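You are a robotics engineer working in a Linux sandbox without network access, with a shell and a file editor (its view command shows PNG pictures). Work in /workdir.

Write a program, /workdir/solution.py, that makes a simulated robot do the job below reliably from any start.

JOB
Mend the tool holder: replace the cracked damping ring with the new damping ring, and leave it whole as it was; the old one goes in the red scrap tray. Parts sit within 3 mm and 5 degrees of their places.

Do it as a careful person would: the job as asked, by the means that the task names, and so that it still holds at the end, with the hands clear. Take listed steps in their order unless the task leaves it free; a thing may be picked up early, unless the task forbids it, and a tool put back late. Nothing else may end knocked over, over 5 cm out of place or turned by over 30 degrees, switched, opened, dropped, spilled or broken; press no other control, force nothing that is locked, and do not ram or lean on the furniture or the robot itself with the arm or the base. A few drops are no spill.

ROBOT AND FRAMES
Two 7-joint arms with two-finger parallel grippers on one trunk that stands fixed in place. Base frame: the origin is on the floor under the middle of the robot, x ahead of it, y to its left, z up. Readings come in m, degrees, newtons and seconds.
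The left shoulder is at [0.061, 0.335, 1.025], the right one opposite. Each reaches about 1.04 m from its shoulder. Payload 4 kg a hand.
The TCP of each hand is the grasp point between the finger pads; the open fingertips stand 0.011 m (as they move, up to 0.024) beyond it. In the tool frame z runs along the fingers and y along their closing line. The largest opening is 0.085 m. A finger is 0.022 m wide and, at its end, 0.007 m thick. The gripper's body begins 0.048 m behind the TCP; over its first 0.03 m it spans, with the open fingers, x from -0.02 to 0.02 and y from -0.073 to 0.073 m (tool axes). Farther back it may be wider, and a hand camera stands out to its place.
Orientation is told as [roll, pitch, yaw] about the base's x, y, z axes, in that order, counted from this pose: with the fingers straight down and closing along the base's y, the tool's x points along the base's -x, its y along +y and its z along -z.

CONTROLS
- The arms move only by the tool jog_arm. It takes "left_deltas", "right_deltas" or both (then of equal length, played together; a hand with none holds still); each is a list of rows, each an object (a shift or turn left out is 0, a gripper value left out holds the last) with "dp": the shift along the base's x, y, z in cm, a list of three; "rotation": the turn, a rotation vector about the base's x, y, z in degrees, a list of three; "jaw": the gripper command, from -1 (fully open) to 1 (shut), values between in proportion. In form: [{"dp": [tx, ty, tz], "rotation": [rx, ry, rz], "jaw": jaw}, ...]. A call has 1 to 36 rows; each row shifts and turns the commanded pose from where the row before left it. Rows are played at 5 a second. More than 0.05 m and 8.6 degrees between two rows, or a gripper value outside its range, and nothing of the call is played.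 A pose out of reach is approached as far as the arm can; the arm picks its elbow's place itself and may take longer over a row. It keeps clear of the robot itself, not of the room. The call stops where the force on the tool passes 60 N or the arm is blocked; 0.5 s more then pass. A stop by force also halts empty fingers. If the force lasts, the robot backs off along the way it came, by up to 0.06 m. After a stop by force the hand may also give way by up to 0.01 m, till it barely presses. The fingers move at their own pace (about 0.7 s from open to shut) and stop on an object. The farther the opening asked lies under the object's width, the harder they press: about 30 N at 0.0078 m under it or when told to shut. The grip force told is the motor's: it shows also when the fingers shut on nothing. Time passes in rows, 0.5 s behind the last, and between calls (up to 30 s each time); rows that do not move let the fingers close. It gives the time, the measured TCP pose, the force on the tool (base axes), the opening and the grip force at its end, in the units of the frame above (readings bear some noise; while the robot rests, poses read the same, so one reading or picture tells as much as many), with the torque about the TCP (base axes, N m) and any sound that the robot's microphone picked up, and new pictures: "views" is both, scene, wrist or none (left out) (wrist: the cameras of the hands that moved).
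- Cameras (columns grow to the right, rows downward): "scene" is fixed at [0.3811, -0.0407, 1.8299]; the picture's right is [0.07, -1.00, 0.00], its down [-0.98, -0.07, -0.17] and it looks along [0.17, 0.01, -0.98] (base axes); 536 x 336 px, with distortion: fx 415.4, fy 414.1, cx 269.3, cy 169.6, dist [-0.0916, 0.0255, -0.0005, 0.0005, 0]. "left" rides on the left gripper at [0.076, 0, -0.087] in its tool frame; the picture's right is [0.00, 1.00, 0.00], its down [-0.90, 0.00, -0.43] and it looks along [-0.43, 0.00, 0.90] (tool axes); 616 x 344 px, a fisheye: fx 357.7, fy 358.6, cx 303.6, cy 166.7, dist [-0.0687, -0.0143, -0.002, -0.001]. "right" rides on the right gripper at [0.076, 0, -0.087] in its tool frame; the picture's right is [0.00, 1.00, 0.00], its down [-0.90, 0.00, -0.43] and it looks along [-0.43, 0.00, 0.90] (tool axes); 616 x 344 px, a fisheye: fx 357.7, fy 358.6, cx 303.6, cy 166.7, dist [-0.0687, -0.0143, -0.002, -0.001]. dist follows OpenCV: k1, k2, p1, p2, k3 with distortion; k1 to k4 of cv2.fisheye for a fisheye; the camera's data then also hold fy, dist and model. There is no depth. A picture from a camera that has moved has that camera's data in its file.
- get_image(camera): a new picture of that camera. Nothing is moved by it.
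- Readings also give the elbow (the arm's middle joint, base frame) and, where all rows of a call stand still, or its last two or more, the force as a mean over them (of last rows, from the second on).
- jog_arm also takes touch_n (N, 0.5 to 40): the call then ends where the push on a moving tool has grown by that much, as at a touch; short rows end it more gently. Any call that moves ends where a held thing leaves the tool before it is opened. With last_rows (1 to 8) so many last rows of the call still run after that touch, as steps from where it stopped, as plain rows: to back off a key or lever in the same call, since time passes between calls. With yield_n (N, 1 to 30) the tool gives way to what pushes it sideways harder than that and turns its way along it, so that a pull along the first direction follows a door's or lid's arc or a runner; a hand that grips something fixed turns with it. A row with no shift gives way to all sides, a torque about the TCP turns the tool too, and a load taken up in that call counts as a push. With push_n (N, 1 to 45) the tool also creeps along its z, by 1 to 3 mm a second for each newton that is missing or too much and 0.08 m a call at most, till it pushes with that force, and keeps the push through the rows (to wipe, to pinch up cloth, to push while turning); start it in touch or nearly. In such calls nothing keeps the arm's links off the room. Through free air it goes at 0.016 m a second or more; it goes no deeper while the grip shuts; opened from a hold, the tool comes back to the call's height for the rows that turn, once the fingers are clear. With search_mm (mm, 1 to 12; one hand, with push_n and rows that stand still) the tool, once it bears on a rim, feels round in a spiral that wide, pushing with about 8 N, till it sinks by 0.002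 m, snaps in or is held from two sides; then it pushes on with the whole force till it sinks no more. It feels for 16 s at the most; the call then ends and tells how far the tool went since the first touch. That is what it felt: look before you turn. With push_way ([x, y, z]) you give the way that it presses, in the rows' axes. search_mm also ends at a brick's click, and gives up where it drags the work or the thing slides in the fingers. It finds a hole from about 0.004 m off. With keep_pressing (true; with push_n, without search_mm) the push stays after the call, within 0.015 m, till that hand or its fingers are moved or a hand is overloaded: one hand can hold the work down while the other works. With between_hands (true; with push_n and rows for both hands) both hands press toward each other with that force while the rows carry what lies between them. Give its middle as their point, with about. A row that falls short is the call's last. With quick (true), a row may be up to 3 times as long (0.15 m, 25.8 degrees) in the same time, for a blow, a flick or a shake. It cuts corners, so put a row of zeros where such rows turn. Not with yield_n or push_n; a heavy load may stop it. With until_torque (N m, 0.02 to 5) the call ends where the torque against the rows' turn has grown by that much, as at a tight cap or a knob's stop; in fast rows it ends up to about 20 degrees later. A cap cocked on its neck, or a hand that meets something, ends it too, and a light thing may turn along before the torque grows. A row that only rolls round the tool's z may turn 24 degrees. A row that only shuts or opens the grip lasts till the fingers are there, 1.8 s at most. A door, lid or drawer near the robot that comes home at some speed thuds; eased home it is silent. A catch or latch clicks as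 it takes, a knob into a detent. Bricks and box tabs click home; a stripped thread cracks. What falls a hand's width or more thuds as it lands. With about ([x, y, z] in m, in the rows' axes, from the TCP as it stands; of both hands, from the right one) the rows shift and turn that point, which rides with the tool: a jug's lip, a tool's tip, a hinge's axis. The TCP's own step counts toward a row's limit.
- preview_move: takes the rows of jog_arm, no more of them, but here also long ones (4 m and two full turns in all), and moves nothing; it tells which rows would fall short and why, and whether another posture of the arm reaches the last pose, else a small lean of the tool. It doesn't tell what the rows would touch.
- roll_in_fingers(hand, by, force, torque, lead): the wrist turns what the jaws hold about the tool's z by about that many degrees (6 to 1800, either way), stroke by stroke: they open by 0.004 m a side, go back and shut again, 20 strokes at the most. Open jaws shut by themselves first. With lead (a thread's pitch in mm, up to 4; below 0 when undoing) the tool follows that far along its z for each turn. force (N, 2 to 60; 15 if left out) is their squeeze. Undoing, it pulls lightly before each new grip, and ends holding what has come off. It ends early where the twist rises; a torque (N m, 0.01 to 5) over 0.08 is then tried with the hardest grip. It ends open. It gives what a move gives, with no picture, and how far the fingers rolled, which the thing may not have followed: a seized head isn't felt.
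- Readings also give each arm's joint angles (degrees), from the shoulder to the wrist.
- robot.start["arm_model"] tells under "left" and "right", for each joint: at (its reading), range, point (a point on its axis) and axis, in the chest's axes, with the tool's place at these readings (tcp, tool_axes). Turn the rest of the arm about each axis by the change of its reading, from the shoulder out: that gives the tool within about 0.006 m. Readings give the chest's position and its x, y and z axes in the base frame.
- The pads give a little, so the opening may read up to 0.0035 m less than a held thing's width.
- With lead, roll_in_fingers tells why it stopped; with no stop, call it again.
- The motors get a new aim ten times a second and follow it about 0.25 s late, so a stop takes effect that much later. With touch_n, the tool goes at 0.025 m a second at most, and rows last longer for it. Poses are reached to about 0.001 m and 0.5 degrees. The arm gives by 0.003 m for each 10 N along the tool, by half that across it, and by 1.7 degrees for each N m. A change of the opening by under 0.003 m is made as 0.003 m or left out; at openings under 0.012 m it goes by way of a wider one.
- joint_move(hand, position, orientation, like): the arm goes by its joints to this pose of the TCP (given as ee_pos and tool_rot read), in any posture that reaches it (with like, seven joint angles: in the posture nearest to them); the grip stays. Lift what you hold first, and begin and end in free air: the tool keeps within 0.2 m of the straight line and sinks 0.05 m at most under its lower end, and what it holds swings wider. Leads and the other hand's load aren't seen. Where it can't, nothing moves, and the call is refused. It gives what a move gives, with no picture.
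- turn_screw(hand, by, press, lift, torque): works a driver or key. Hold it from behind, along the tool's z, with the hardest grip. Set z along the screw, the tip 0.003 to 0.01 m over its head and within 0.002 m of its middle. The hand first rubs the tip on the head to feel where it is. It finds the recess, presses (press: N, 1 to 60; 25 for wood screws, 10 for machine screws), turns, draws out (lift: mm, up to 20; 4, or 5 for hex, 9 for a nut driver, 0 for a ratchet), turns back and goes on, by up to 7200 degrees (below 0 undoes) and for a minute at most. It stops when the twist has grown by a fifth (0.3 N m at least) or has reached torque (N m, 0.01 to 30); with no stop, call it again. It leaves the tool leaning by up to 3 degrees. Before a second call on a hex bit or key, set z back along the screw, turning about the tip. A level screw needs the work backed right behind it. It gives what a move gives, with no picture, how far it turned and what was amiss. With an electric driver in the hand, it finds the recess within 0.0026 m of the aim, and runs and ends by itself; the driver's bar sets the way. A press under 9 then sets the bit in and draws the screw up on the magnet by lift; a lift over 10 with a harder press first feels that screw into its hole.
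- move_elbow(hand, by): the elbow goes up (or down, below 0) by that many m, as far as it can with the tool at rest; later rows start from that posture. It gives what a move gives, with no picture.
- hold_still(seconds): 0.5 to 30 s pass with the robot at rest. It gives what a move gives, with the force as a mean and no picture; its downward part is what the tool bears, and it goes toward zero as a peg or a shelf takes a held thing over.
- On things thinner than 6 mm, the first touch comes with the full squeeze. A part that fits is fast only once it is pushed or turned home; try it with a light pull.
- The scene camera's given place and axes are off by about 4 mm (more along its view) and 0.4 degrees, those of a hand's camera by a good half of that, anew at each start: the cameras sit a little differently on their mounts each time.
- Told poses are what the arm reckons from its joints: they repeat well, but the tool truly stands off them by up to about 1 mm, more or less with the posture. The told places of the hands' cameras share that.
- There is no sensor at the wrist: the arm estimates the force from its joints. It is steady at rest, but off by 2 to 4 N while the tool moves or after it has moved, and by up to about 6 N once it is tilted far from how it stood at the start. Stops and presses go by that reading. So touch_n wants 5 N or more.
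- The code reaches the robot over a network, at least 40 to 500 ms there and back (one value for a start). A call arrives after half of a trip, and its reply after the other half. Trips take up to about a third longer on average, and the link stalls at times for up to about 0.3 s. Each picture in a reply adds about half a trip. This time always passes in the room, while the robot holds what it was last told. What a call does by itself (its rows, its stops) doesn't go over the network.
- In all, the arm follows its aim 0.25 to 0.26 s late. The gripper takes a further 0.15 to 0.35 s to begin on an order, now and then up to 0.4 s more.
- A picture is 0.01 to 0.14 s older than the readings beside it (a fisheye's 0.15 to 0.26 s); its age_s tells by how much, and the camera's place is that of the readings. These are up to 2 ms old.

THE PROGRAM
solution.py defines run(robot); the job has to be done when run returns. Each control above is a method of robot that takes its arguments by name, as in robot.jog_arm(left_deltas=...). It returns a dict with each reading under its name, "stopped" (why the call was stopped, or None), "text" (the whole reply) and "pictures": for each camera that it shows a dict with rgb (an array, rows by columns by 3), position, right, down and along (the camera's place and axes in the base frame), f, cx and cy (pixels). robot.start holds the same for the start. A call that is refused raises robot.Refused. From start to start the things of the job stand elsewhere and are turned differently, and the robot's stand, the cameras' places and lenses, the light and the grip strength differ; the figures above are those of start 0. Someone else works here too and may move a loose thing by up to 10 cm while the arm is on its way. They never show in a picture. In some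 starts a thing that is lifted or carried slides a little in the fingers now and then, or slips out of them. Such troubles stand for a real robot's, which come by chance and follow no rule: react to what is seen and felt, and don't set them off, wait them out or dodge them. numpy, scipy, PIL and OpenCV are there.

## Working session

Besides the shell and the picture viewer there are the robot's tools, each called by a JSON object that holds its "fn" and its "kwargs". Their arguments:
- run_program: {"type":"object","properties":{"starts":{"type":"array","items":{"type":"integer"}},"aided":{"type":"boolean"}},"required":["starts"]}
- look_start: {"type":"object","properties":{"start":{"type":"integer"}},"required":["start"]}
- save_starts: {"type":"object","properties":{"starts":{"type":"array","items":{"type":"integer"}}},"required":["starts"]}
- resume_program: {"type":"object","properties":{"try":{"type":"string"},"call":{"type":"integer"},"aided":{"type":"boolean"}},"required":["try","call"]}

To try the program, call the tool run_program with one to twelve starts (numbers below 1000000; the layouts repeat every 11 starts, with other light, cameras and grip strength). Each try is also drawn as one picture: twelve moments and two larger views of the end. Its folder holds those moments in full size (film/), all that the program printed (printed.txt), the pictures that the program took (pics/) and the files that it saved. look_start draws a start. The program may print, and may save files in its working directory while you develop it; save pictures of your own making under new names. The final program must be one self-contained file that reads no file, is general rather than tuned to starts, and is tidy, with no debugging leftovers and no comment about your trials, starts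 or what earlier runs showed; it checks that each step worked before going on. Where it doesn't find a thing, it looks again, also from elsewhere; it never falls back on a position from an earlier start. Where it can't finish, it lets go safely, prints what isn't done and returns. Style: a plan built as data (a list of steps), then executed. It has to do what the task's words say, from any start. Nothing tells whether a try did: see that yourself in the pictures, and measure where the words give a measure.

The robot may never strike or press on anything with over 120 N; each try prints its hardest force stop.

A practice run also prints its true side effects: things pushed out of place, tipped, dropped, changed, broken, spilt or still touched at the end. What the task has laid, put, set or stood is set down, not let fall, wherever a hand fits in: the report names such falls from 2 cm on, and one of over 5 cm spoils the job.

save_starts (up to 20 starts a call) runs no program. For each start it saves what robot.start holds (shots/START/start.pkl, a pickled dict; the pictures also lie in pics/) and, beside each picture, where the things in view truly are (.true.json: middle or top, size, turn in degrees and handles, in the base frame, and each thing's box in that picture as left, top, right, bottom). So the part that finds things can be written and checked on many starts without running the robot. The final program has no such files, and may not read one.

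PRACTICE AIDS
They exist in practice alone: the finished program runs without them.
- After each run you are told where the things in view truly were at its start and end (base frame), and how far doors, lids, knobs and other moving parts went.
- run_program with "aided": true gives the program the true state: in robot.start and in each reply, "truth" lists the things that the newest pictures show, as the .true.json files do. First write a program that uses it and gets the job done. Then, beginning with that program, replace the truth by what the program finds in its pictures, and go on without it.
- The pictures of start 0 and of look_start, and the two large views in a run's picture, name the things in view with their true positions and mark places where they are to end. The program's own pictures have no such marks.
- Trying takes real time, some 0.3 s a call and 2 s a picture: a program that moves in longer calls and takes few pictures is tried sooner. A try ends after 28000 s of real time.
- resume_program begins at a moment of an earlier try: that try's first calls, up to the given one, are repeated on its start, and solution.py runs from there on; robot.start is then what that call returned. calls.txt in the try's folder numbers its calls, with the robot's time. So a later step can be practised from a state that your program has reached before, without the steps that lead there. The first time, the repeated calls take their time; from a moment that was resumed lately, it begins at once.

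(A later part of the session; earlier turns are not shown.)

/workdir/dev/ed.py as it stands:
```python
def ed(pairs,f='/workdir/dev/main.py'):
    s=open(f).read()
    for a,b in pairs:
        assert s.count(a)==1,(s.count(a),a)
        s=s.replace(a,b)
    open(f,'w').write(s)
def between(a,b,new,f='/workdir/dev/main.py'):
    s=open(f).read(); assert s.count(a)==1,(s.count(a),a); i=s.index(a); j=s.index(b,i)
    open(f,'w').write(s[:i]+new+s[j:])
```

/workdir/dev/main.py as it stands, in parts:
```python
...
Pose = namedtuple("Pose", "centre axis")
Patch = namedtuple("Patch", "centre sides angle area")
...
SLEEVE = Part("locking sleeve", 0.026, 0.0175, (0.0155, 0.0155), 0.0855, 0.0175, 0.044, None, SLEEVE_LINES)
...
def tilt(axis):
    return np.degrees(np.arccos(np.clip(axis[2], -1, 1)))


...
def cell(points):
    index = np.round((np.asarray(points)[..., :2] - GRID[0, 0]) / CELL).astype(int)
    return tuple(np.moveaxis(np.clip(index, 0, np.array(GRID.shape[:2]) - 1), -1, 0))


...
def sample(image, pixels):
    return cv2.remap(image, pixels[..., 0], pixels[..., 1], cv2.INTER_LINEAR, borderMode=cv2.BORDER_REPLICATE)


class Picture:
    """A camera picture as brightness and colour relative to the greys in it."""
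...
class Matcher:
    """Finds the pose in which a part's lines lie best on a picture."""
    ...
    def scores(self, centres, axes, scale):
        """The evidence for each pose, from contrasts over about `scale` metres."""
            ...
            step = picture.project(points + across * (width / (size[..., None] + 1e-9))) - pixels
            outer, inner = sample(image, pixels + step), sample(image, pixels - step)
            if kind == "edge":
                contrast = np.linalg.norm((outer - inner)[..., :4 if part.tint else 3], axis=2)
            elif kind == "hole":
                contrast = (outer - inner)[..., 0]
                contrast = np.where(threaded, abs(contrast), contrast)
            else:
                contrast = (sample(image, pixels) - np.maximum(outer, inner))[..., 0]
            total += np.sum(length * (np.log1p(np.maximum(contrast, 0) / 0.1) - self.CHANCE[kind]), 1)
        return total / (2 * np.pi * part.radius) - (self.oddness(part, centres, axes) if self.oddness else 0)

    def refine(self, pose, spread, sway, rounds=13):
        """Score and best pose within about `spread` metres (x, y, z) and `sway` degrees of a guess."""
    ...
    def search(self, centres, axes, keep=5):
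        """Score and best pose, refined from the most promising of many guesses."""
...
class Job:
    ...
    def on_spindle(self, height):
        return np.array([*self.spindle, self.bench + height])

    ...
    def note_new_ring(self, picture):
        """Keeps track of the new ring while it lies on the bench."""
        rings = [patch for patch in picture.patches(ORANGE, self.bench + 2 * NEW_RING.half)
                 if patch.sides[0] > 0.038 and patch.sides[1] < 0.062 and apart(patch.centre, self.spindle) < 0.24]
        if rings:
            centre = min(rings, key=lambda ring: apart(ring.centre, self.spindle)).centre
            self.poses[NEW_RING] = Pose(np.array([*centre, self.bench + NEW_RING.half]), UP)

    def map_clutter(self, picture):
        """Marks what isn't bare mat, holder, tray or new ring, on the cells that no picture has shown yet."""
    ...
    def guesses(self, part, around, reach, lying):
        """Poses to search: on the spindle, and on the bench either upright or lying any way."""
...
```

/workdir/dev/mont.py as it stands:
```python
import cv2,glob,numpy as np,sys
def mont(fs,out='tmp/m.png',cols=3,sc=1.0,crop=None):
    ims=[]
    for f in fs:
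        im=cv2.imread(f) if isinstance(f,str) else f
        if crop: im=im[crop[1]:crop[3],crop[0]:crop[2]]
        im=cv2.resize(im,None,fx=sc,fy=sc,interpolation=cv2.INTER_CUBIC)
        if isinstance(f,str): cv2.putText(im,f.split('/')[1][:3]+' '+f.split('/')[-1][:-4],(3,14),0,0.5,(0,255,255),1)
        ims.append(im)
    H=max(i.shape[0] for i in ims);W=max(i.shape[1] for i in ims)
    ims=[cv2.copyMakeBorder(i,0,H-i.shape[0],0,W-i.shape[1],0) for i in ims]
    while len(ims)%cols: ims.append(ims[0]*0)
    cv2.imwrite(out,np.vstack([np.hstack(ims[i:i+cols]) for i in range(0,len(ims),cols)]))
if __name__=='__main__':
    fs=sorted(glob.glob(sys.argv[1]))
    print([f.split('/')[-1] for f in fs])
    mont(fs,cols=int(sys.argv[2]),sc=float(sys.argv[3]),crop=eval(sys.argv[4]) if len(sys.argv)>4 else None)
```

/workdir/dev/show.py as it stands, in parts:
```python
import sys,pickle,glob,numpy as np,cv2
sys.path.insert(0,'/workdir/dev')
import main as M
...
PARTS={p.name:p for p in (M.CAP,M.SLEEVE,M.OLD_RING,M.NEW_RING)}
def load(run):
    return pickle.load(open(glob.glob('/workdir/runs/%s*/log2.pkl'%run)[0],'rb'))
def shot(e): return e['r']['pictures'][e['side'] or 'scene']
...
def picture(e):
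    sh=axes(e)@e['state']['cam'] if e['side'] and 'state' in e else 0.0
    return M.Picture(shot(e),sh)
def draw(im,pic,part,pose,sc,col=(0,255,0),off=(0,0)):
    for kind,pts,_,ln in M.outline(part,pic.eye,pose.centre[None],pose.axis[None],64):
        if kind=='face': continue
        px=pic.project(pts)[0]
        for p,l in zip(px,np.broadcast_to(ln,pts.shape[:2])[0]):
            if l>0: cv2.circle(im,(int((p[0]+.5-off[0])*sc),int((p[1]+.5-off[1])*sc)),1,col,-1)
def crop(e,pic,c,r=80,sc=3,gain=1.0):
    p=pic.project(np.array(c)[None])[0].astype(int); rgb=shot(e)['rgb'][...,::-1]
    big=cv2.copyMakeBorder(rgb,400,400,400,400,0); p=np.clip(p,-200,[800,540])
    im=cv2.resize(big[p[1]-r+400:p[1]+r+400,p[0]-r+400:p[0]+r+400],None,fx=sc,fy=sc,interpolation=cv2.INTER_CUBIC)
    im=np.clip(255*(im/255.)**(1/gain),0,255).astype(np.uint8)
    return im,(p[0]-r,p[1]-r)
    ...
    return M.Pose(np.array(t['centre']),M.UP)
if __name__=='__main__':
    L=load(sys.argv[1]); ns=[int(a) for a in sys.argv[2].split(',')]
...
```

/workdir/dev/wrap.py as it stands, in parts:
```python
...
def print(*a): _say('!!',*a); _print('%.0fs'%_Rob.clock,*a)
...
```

```bash
cd /workdir && for r in runs/023*; do echo; echo -n "$r: "; awk '/#### grip/{f=1; printf "\n%s  ",$3} f&&/HELD/{match($0,/\[[-0-9., ]*\] \[[-0-9. ]*\]/); printf "<%s> ", substr($0,RSTART,RLENGTH)} f&&/ w ([0-3][0-9]|4[0-4]|[0-9])\./{match($0,/w [0-9.]* gf [0-9.]*/); printf "%s%s ", substr($0,RSTART+2,RLENGTH-2), ($0~/left the/?"!":"")}' $r/log.txt; echo; done | sed 's/ gf /:/g;s/  */ /g'
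```

```text
runs/023_start4: 
0.037 40.0:5.6 40.0:5.4 40.0:6.1 40.0:5.4 40.0:5.8 40.0:5.5 <[1.7, 1.7] [-0.6 0. 16.4]> 40.0:5.7 40.0:5.6 <[1.8, 1.79] [-0.1 0. 15.8]> 40.0:6.1 40.0:5.6 <[1.72, 1.72] [-0.4 -0. 16.5]> 40.0:5.7 40.0:5.4 40.0:5.5 
0.034 38.4:10.9 38.4:10.6 38.4:10.8 38.4:10.6 38.4:10.6 38.4:10.4 <[1.67, 1.67] [-1.6 0. 17. ]> 38.4:10.6 38.4:10.2 <[1.71, 1.71] [-1. 0. 16.4]> 38.4:10.7 38.4:10.5 <[1.66, 1.66] [-1.9 0. 16.9]> 38.4:11.1 38.4:11.0 38.4:10.6 
0.03 37.2:15.9 37.2:16.1 37.2:16.4 37.2:16.1 37.2:16.4 37.2:16.1 <[1.68, 1.67] [-2.1 0. 18.9]> 37.2:16.0 37.2:16.2 <[1.66, 1.63] [-1.1 0. 17.8]> 37.2:15.9 37.2:16.0 <[1.68, 1.68] [-2. 0. 19.]> 37.2:16.2 37.2:15.5 37.2:15.9 
0.0 35.6:22.7 35.6:23.1 35.6:23.4 35.6:22.2 35.6:22.9 35.6:22.7 <[1.54, 1.53] [-0.8 0. 17.3]> 35.6:22.4 35.6:22.8 <[1.63, 1.61] [-0.3 0. 16.6]> 35.6:22.4 35.6:23.0 <[1.51, 1.51] [-1.2 0. 17. ]> 35.6:22.8 35.6:23.0 35.6:22.3 
0.034 38.8:10.6 38.8:11.2 38.8:10.6 38.8:10.4 38.8:10.3 38.8:10.4 <[1.69, 1.63] [-1.6 0. 18.5]> 38.8:10.4 38.8:10.3 <[1.77, 1.77] [-0.4 0. 17.2]> 38.8:10.4 38.8:10.1 <[1.72, 1.72] [-0.7 0. 17.4]> 38.8:10.1 38.8:10.1 38.8:10.7 

runs/023_start9: 
0.037 38.9:9.7 38.9:9.1 38.9:9.5 38.9:9.5 38.9:8.7 38.9:9.5 <[1.63, 1.63] [-0.2 -0. 18.1]> 38.9:9.9 38.9:9.2 <[1.48, 1.48] [ 0.1 -0. 17.7]> 38.9:9.4 38.9:9.6 <[1.66, 1.65] [-0.1 -0. 18. ]> 38.9:9.2 38.9:9.7 38.9:9.2 
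0.034 36.7:17.2 36.7:16.4 36.7:16.1 36.7:16.2 36.7:15.9 36.7:15.7 <[1.67, 1.67] [-0.3 -0. 18.2]> 36.7:16.6 36.7:16.7 <[1.45, 1.45] [ 0.1 -0. 17.8]> 36.7:15.9 36.7:16.2 <[1.66, 1.66] [ 0.1 -0. 17.7]> 36.7:15.8 36.7:16.0 36.7:16.3 
0.03 35.9:20.1 34.9:26.0 34.9:25.4 34.9:25.8 34.9:26.2 34.9:25.5 <[1.66, 1.66] [-0.2 -0. 17.6]> 34.9:25.5 34.9:25.6 <[1.48, 1.47] [ 0.1 -0. 16.9]> 34.9:25.8 34.9:25.8 <[1.65, 1.65] [-0.3 -0. 17.3]> 34.9:25.8 34.9:25.5 34.9:25.5 
0.0 32.8:40.4 32.3:40.5 32.3:41.5 32.3:40.9 32.3:40.6 32.3:41.0 <[1.46, 1.44] [-0.2 -0. 17.9]> 32.3:40.1 32.3:41.0 <[1.34, 1.31] [-0.2 -0. 18. ]> 32.3:40.7 32.3:40.9 <[1.48, 1.47] [-0.6 -0. 18.3]> 32.3:41.2 32.3:41.0 32.3:40.6 
0.034 36.7:15.7 36.7:15.3 36.7:15.6 36.7:15.6 36.7:15.3 36.7:15.2 <[1.57, 1.54] [ 0.5 -0. 16.6]> 36.7:16.0 36.7:15.6 <[1.46, 1.45] [ 0.7 -0. 16.1]> 36.7:15.1 36.7:15.2 <[1.55, 1.52] [ 0.5 -0. 16.2]> 36.7:15.4 36.7:15.7 36.7:16.2 
```

```bash
cd /workdir && cat > tmp/a.py <<'E'
import sys; sys.path.insert(0,'dev')
from show import *
ims=[]
for run in ('022_start10','022_start2','022_start4'):
  L=load(run); k=0
  for e in L:
    if e['tag']=='rec' and e['part']=='locking sleeve' and e['T']['locking sleeve']['centre'][2]>0.93 and k<2:
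        k+=1; pic=picture(e); st=e['state']; c=np.array([*st['spindle'],st['bench']+M.SLEEVE.seat]); nose=np.array([*st['spindle'],st['bench']+M.NOSE])
        s,p=M.Matcher(M.SLEEVE,pic,nose).refine(M.Pose(c,M.UP),0.002,1)
        print(run,e['n'],round(s,2),[round(M.Matcher(M.SLEEVE._replace(lines=(l,)),pic,nose).scores(p.centre[None],p.axis[None],0.0004)[0]-M.Matcher(M.SLEEVE._replace(lines=()),pic,nose).scores(p.centre[None],p.axis[None],0.0004)[0],2) for l in M.SLEEVE.lines])
        r=int(0.045/np.linalg.norm(c-pic.eye)*358)
        a,off=crop(e,pic,c,r,200/r,1.3); draw(a,pic,M.SLEEVE,p,200/r,off=off); ims.append(a)
mont(ims,cols=3)
E
python3 tmp/a.py | sed 's/np.float64//g'
```

```text
022_start10 41 1.61 [(0.24), (0.14), (0.31), (0.0), (0.8), (0.0), (0.0)]
022_start10 54 1.09 [(0.16), (0.19), (0.21), (0.0), (0.47), (0.0), (0.0)]
022_start2 38 1.66 [(0.15), (0.14), (0.4), (0.0), (0.9), (0.0), (0.0)]
022_start2 51 0.92 [(0.01), (0.16), (0.26), (0.0), (0.46), (0.0), (0.0)]
022_start4 42 2.06 [(0.21), (0.15), (0.45), (0.0), (1.15), (0.0), (0.0)]
022_start4 57 1.5 [(0.13), (0.14), (0.37), (0.0), (0.79), (0.0), (0.0)]
```

View /workdir/tmp/m.png

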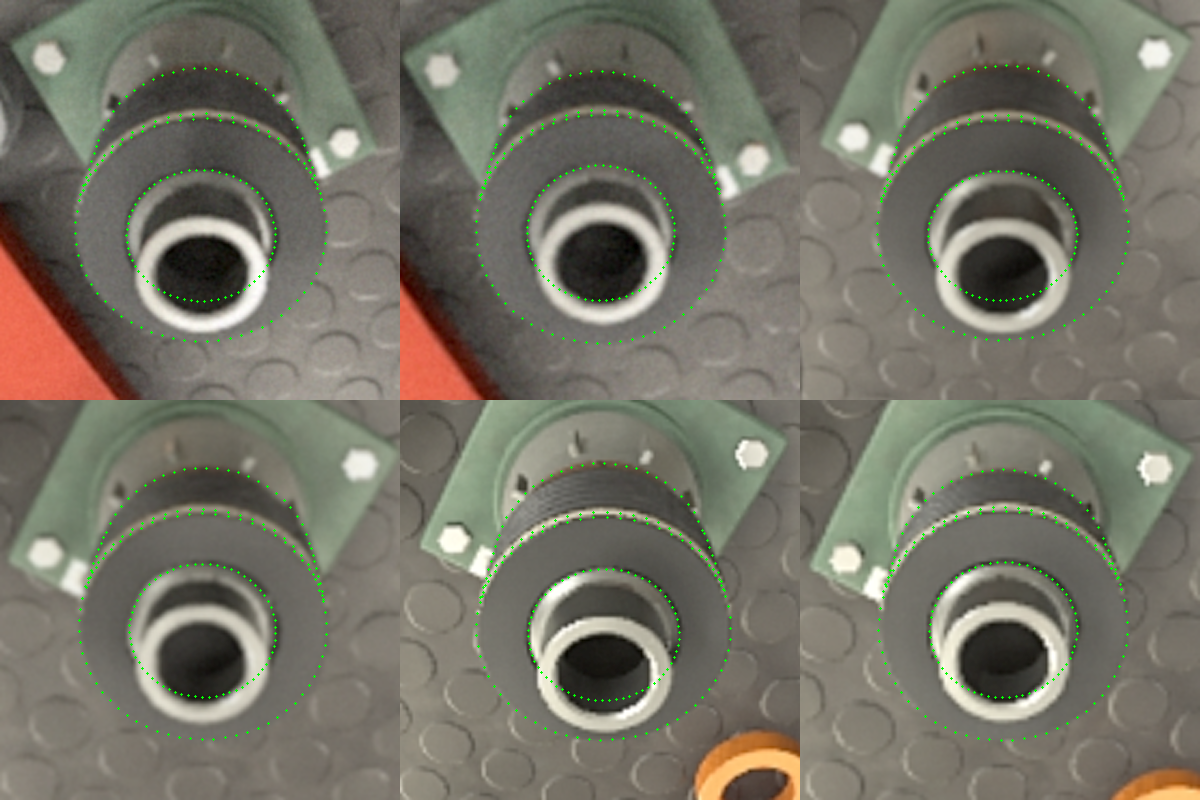

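```bash
cd /workdir && cat > dev/evalrec.py <<'E'
import os; os.environ['OMP_NUM_THREADS']='1'; os.environ['OPENBLAS_NUM_THREADS']='1'
import sys,time; sys.path.insert(0,'/workdir/dev')
from show import *
from multiprocessing import Pool
cv2.setNumThreads(1)
class R: start=pickle.load(open('/workdir/shots/0/start.pkl','rb'))
def job(e,L):
    j=M.Job(R); st=e['state']; j.bench=st['bench']; j.spindle=st['spindle']; j.tray=M.Patch(*st['tray'])
    p=M.Picture(shot(L[0])); j.note_new_ring(p); j.map_clutter(p); j.poses={}
    return j
def work(a):
    run,step,names=a; L=load(run); out=[]
    es=[e for e in L if e['tag']=='rec']
    for i,e in enumerate(es):
        for name in names:
            if e['part']!=name and (i+len(name))%step: continue
            if e['around'] is None: continue
            part=PARTS[name]; j=job(e,L); pic=picture(e); t=e['T'].get(name)
            m=M.Matcher(part,pic,j.on_spindle(M.NOSE),j.oddness); t0=time.time()
            s,p=j.search(m,e['around']) if hasattr(j,'search') else m.search(*j.guesses(part,e['around'],0.11,True))
            c=np.array(t['centre']) if t else np.zeros(3); err=np.linalg.norm(p.centre-c)
            ts=m.refine(M.Pose(c,M.UP),0.002,1)[0] if t and t['tilt']<5 and e['part']==name else np.nan
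            out.append(dict(run=run,n=e['n'],name=name,target=e['part']==name,s=s,err=err,tilt=M.tilt(p.axis),ttilt=t['tilt'] if t else -1,ts=ts,z=c[2],pose=tuple(p),clutter=bool(j.clutter[M.cell(p.centre)]),dt=time.time()-t0))
    return out
def report(res):
    for name in PARTS:
        r=[x for x in res if x['name']==name]
        if not r: continue
        good=lambda x: x['err']<0.007 and (abs(x['tilt']-x['ttilt'])<15 or PARTS[name].tint and abs(180-x['tilt']-x['ttilt'])<15)
        print('==',name,len(r),'time %.1f'%np.mean([x['dt'] for x in r]))
        for lab,f in (('mat',lambda x:x['z']<0.9),('spindle',lambda x:x['z']>=0.9)):
            v=np.sort([x['s'] for x in r if x['target'] and good(x) and f(x)]); print(' true',lab,len(v),np.round(v[:5],2),np.round(np.median(v),2) if len(v) else '')
        for x in [x for x in r if x['target'] and not good(x)][:12]: print('  MISS',x['run'],x['n'],'s %.2f true %.2f err %.0f tilt %.0f/%d z %.3f'%(x['s'],x['ts'],x['err']*1000,x['tilt'],x['ttilt'],x['z']))
        for x in sorted([x for x in r if not x['target'] and not good(x)],key=lambda x:-x['s'])[:6]: print('  false',x['run'],x['n'],'s %.2f err %.0f tilt %.0f/%d z %.3f'%(x['s'],x['err']*1000,x['tilt'],x['ttilt'],x['pose'][0][2]),'clutter'*x['clutter'])
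if __name__=='__main__':
    runs=[os.path.basename(d) for g in sys.argv[1].split(',') for d in sorted(glob.glob('/workdir/runs/'+g+'*'))]
    names=[n for n in PARTS if n[0] in sys.argv[3]]
    with Pool(2) as p: res=sum(p.map(work,[(r,int(sys.argv[2]),names) for r in runs],1),[])
    pickle.dump(res,open('/workdir/tmp/res.pkl','wb')); report(res)
E
cat > tmp/e.py <<'E'
import sys; sys.path.insert(0,'dev')
from ed import *
ed([("""                contrast = (sample(image, pixels) - np.maximum(outer, inner))[..., 0]
""","""                contrast = 1.6 * ((sample(image, pixels) - np.maximum(outer, inner))[..., :3] @ [1, 0.7, 0.7])
""")])
ed([("""[..., :3] @ [1, 0.7, 0.7])
""","""[..., :3] @ [1, 0.7, 0.7])
""")])
between("                contrast = 1.6 * ((sample","            total += np.sum(length * (np.log1p","""                middle, paleness = sample(image, pixels), np.float32([1.6, 1.2, 1.2, 0])
                contrast = np.minimum((middle - outer) @ paleness, (middle - inner) @ paleness)
""")
E
python3 tmp/e.py; time python3 dev/evalrec.py 020,022,021_start2,021_start9,021_start6,021_start3 4 dlcn
```

```text
Still running in the background as job /tmp/bash_jobs.1000/49ef496a2ba0 (pid 3586).
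```

```bash
cat /tmp/bash_jobs.1000/49ef496a2ba0/stdout /tmp/bash_jobs.1000/49ef496a2ba0/stderr
```

```text
== dust cap 60 time 6.7
 true mat 18 [1.86 2.2  2.21 2.22 2.23] 2.47
 true spindle 21 [1.46 1.46 1.54 1.6  1.6 ] 1.65
  MISS 022_start9 164 s 1.66 true nan err 5 tilt 13/129 z 0.875
  MISS 022_start9 190 s 0.92 true nan err 5 tilt 15/61 z 0.877
  false 022_start4 142 s 1.27 err 221 tilt 90/0 z 0.871 
  false 020_start1 95 s 0.88 err 351 tilt 90/0 z 0.871 clutter
  false 021_start3 61 s 0.80 err 212 tilt 19/0 z 0.864 
  false 022_start10 99 s 0.78 err 189 tilt 20/0 z 0.866 
  false 021_start3 103 s 0.76 err 213 tilt 18/0 z 0.865 
  false 022_start10 128 s 0.72 err 196 tilt 90/0 z 0.871 
== locking sleeve 58 time 6.3
 true mat 26 [1.1  1.11 1.12 1.13 1.13] 1.27
 true spindle 21 [1.27 1.52 1.52 1.81 1.83] 2.07
  false 022_start4 92 s 1.17 err 287 tilt 87/0 z 0.881 
  false 022_start9 89 s 1.04 err 179 tilt 85/0 z 0.882 
  false 020_start1 81 s 0.81 err 324 tilt 55/0 z 0.880 clutter
  false 021_start6 81 s 0.28 err 276 tilt 135/0 z 0.989 
  false 022_start2 89 s 0.22 err 286 tilt 89/0 z 0.877 
== cracked ring 49 time 4.3
 true mat 13 [4.33 4.33 4.36 4.37 4.4 ] 4.43
 true spindle 5 [2.18 2.31 2.36 2.37 2.42] 2.36
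  MISS 022_start9 72 s 2.49 true 2.10 err 106 tilt 6/0 z 0.912
  MISS 021_start6 61 s 2.38 true 2.28 err 112 tilt 0/0 z 0.912
  false 021_start6 22 s 2.55 err 114 tilt 1/0 z 0.860 
  false 022_start9 22 s 2.55 err 106 tilt 7/0 z 0.861 
  false 021_start9 22 s 2.53 err 106 tilt 7/0 z 0.861 
  false 022_start10 99 s 2.29 err 293 tilt 4/0 z 0.862 
  false 022_start4 142 s 1.99 err 19 tilt 75/0 z 0.876 
  false 021_start6 102 s 1.49 err 175 tilt 14/0 z 0.953 
== new ring 48 time 4.1
 true mat 7 [2.82 3.5  4.07 4.6  4.6 ] 4.6
 true spindle 10 [2.25 2.37 2.4  2.55 2.56] 2.56
  MISS 020_start1 81 s 1.16 true -0.00 err 421 tilt 92/0 z 0.857
  MISS 020_start1 95 s 1.00 true -0.00 err 489 tilt 89/0 z 0.857
  false 022_start4 22 s 2.76 err 22 tilt 90/0 z 0.873 
  false 021_start3 61 s 1.84 err 19 tilt 77/0 z 0.873 
  false 021_start3 22 s 1.70 err 19 tilt 74/0 z 0.873 
  false 022_start9 195 s 1.31 err 160 tilt 1/0 z 0.862 
  false 022_start10 192 s 1.15 err 157 tilt 2/0 z 0.861 
  false 022_start10 22 s 0.48 err 241 tilt 62/0 z 0.889 

real	10m58.988s
user	21m5.197s
sys	0m24.768s
```

```bash
cd /workdir && cat > dev/viewres.py <<'E'
import sys; sys.path.insert(0,'/workdir/dev')
from show import *
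res=pickle.load(open('/workdir/tmp/res.pkl','rb')); ims=[]
for a in sys.argv[1:]:
    run,n,k=a.split(':'); x=[x for x in res if x['run']==run and x['n']==int(n) and x['name'][0]==k][0]
    e=[e for e in load(run) if e['n']==int(n)][0]; pic=picture(e); p=M.Pose(*x['pose'])
    im,off=crop(e,pic,p.centre,75,2.4,1.3); draw(im,pic,PARTS[x['name']],p,2.4,off=off); cv2.putText(im,a+' %.2f'%x['s'],(3,14),0,0.5,(0,255,255),1); ims.append(im)
mont(ims,cols=4)
E
python3 dev/viewres.py 022_start4:142:d 020_start1:95:d 021_start3:61:d 022_start9:190:d 022_start4:92:l 022_start9:89:l 020_start1:81:l 021_start6:102:c
```

```text
(no output)
```

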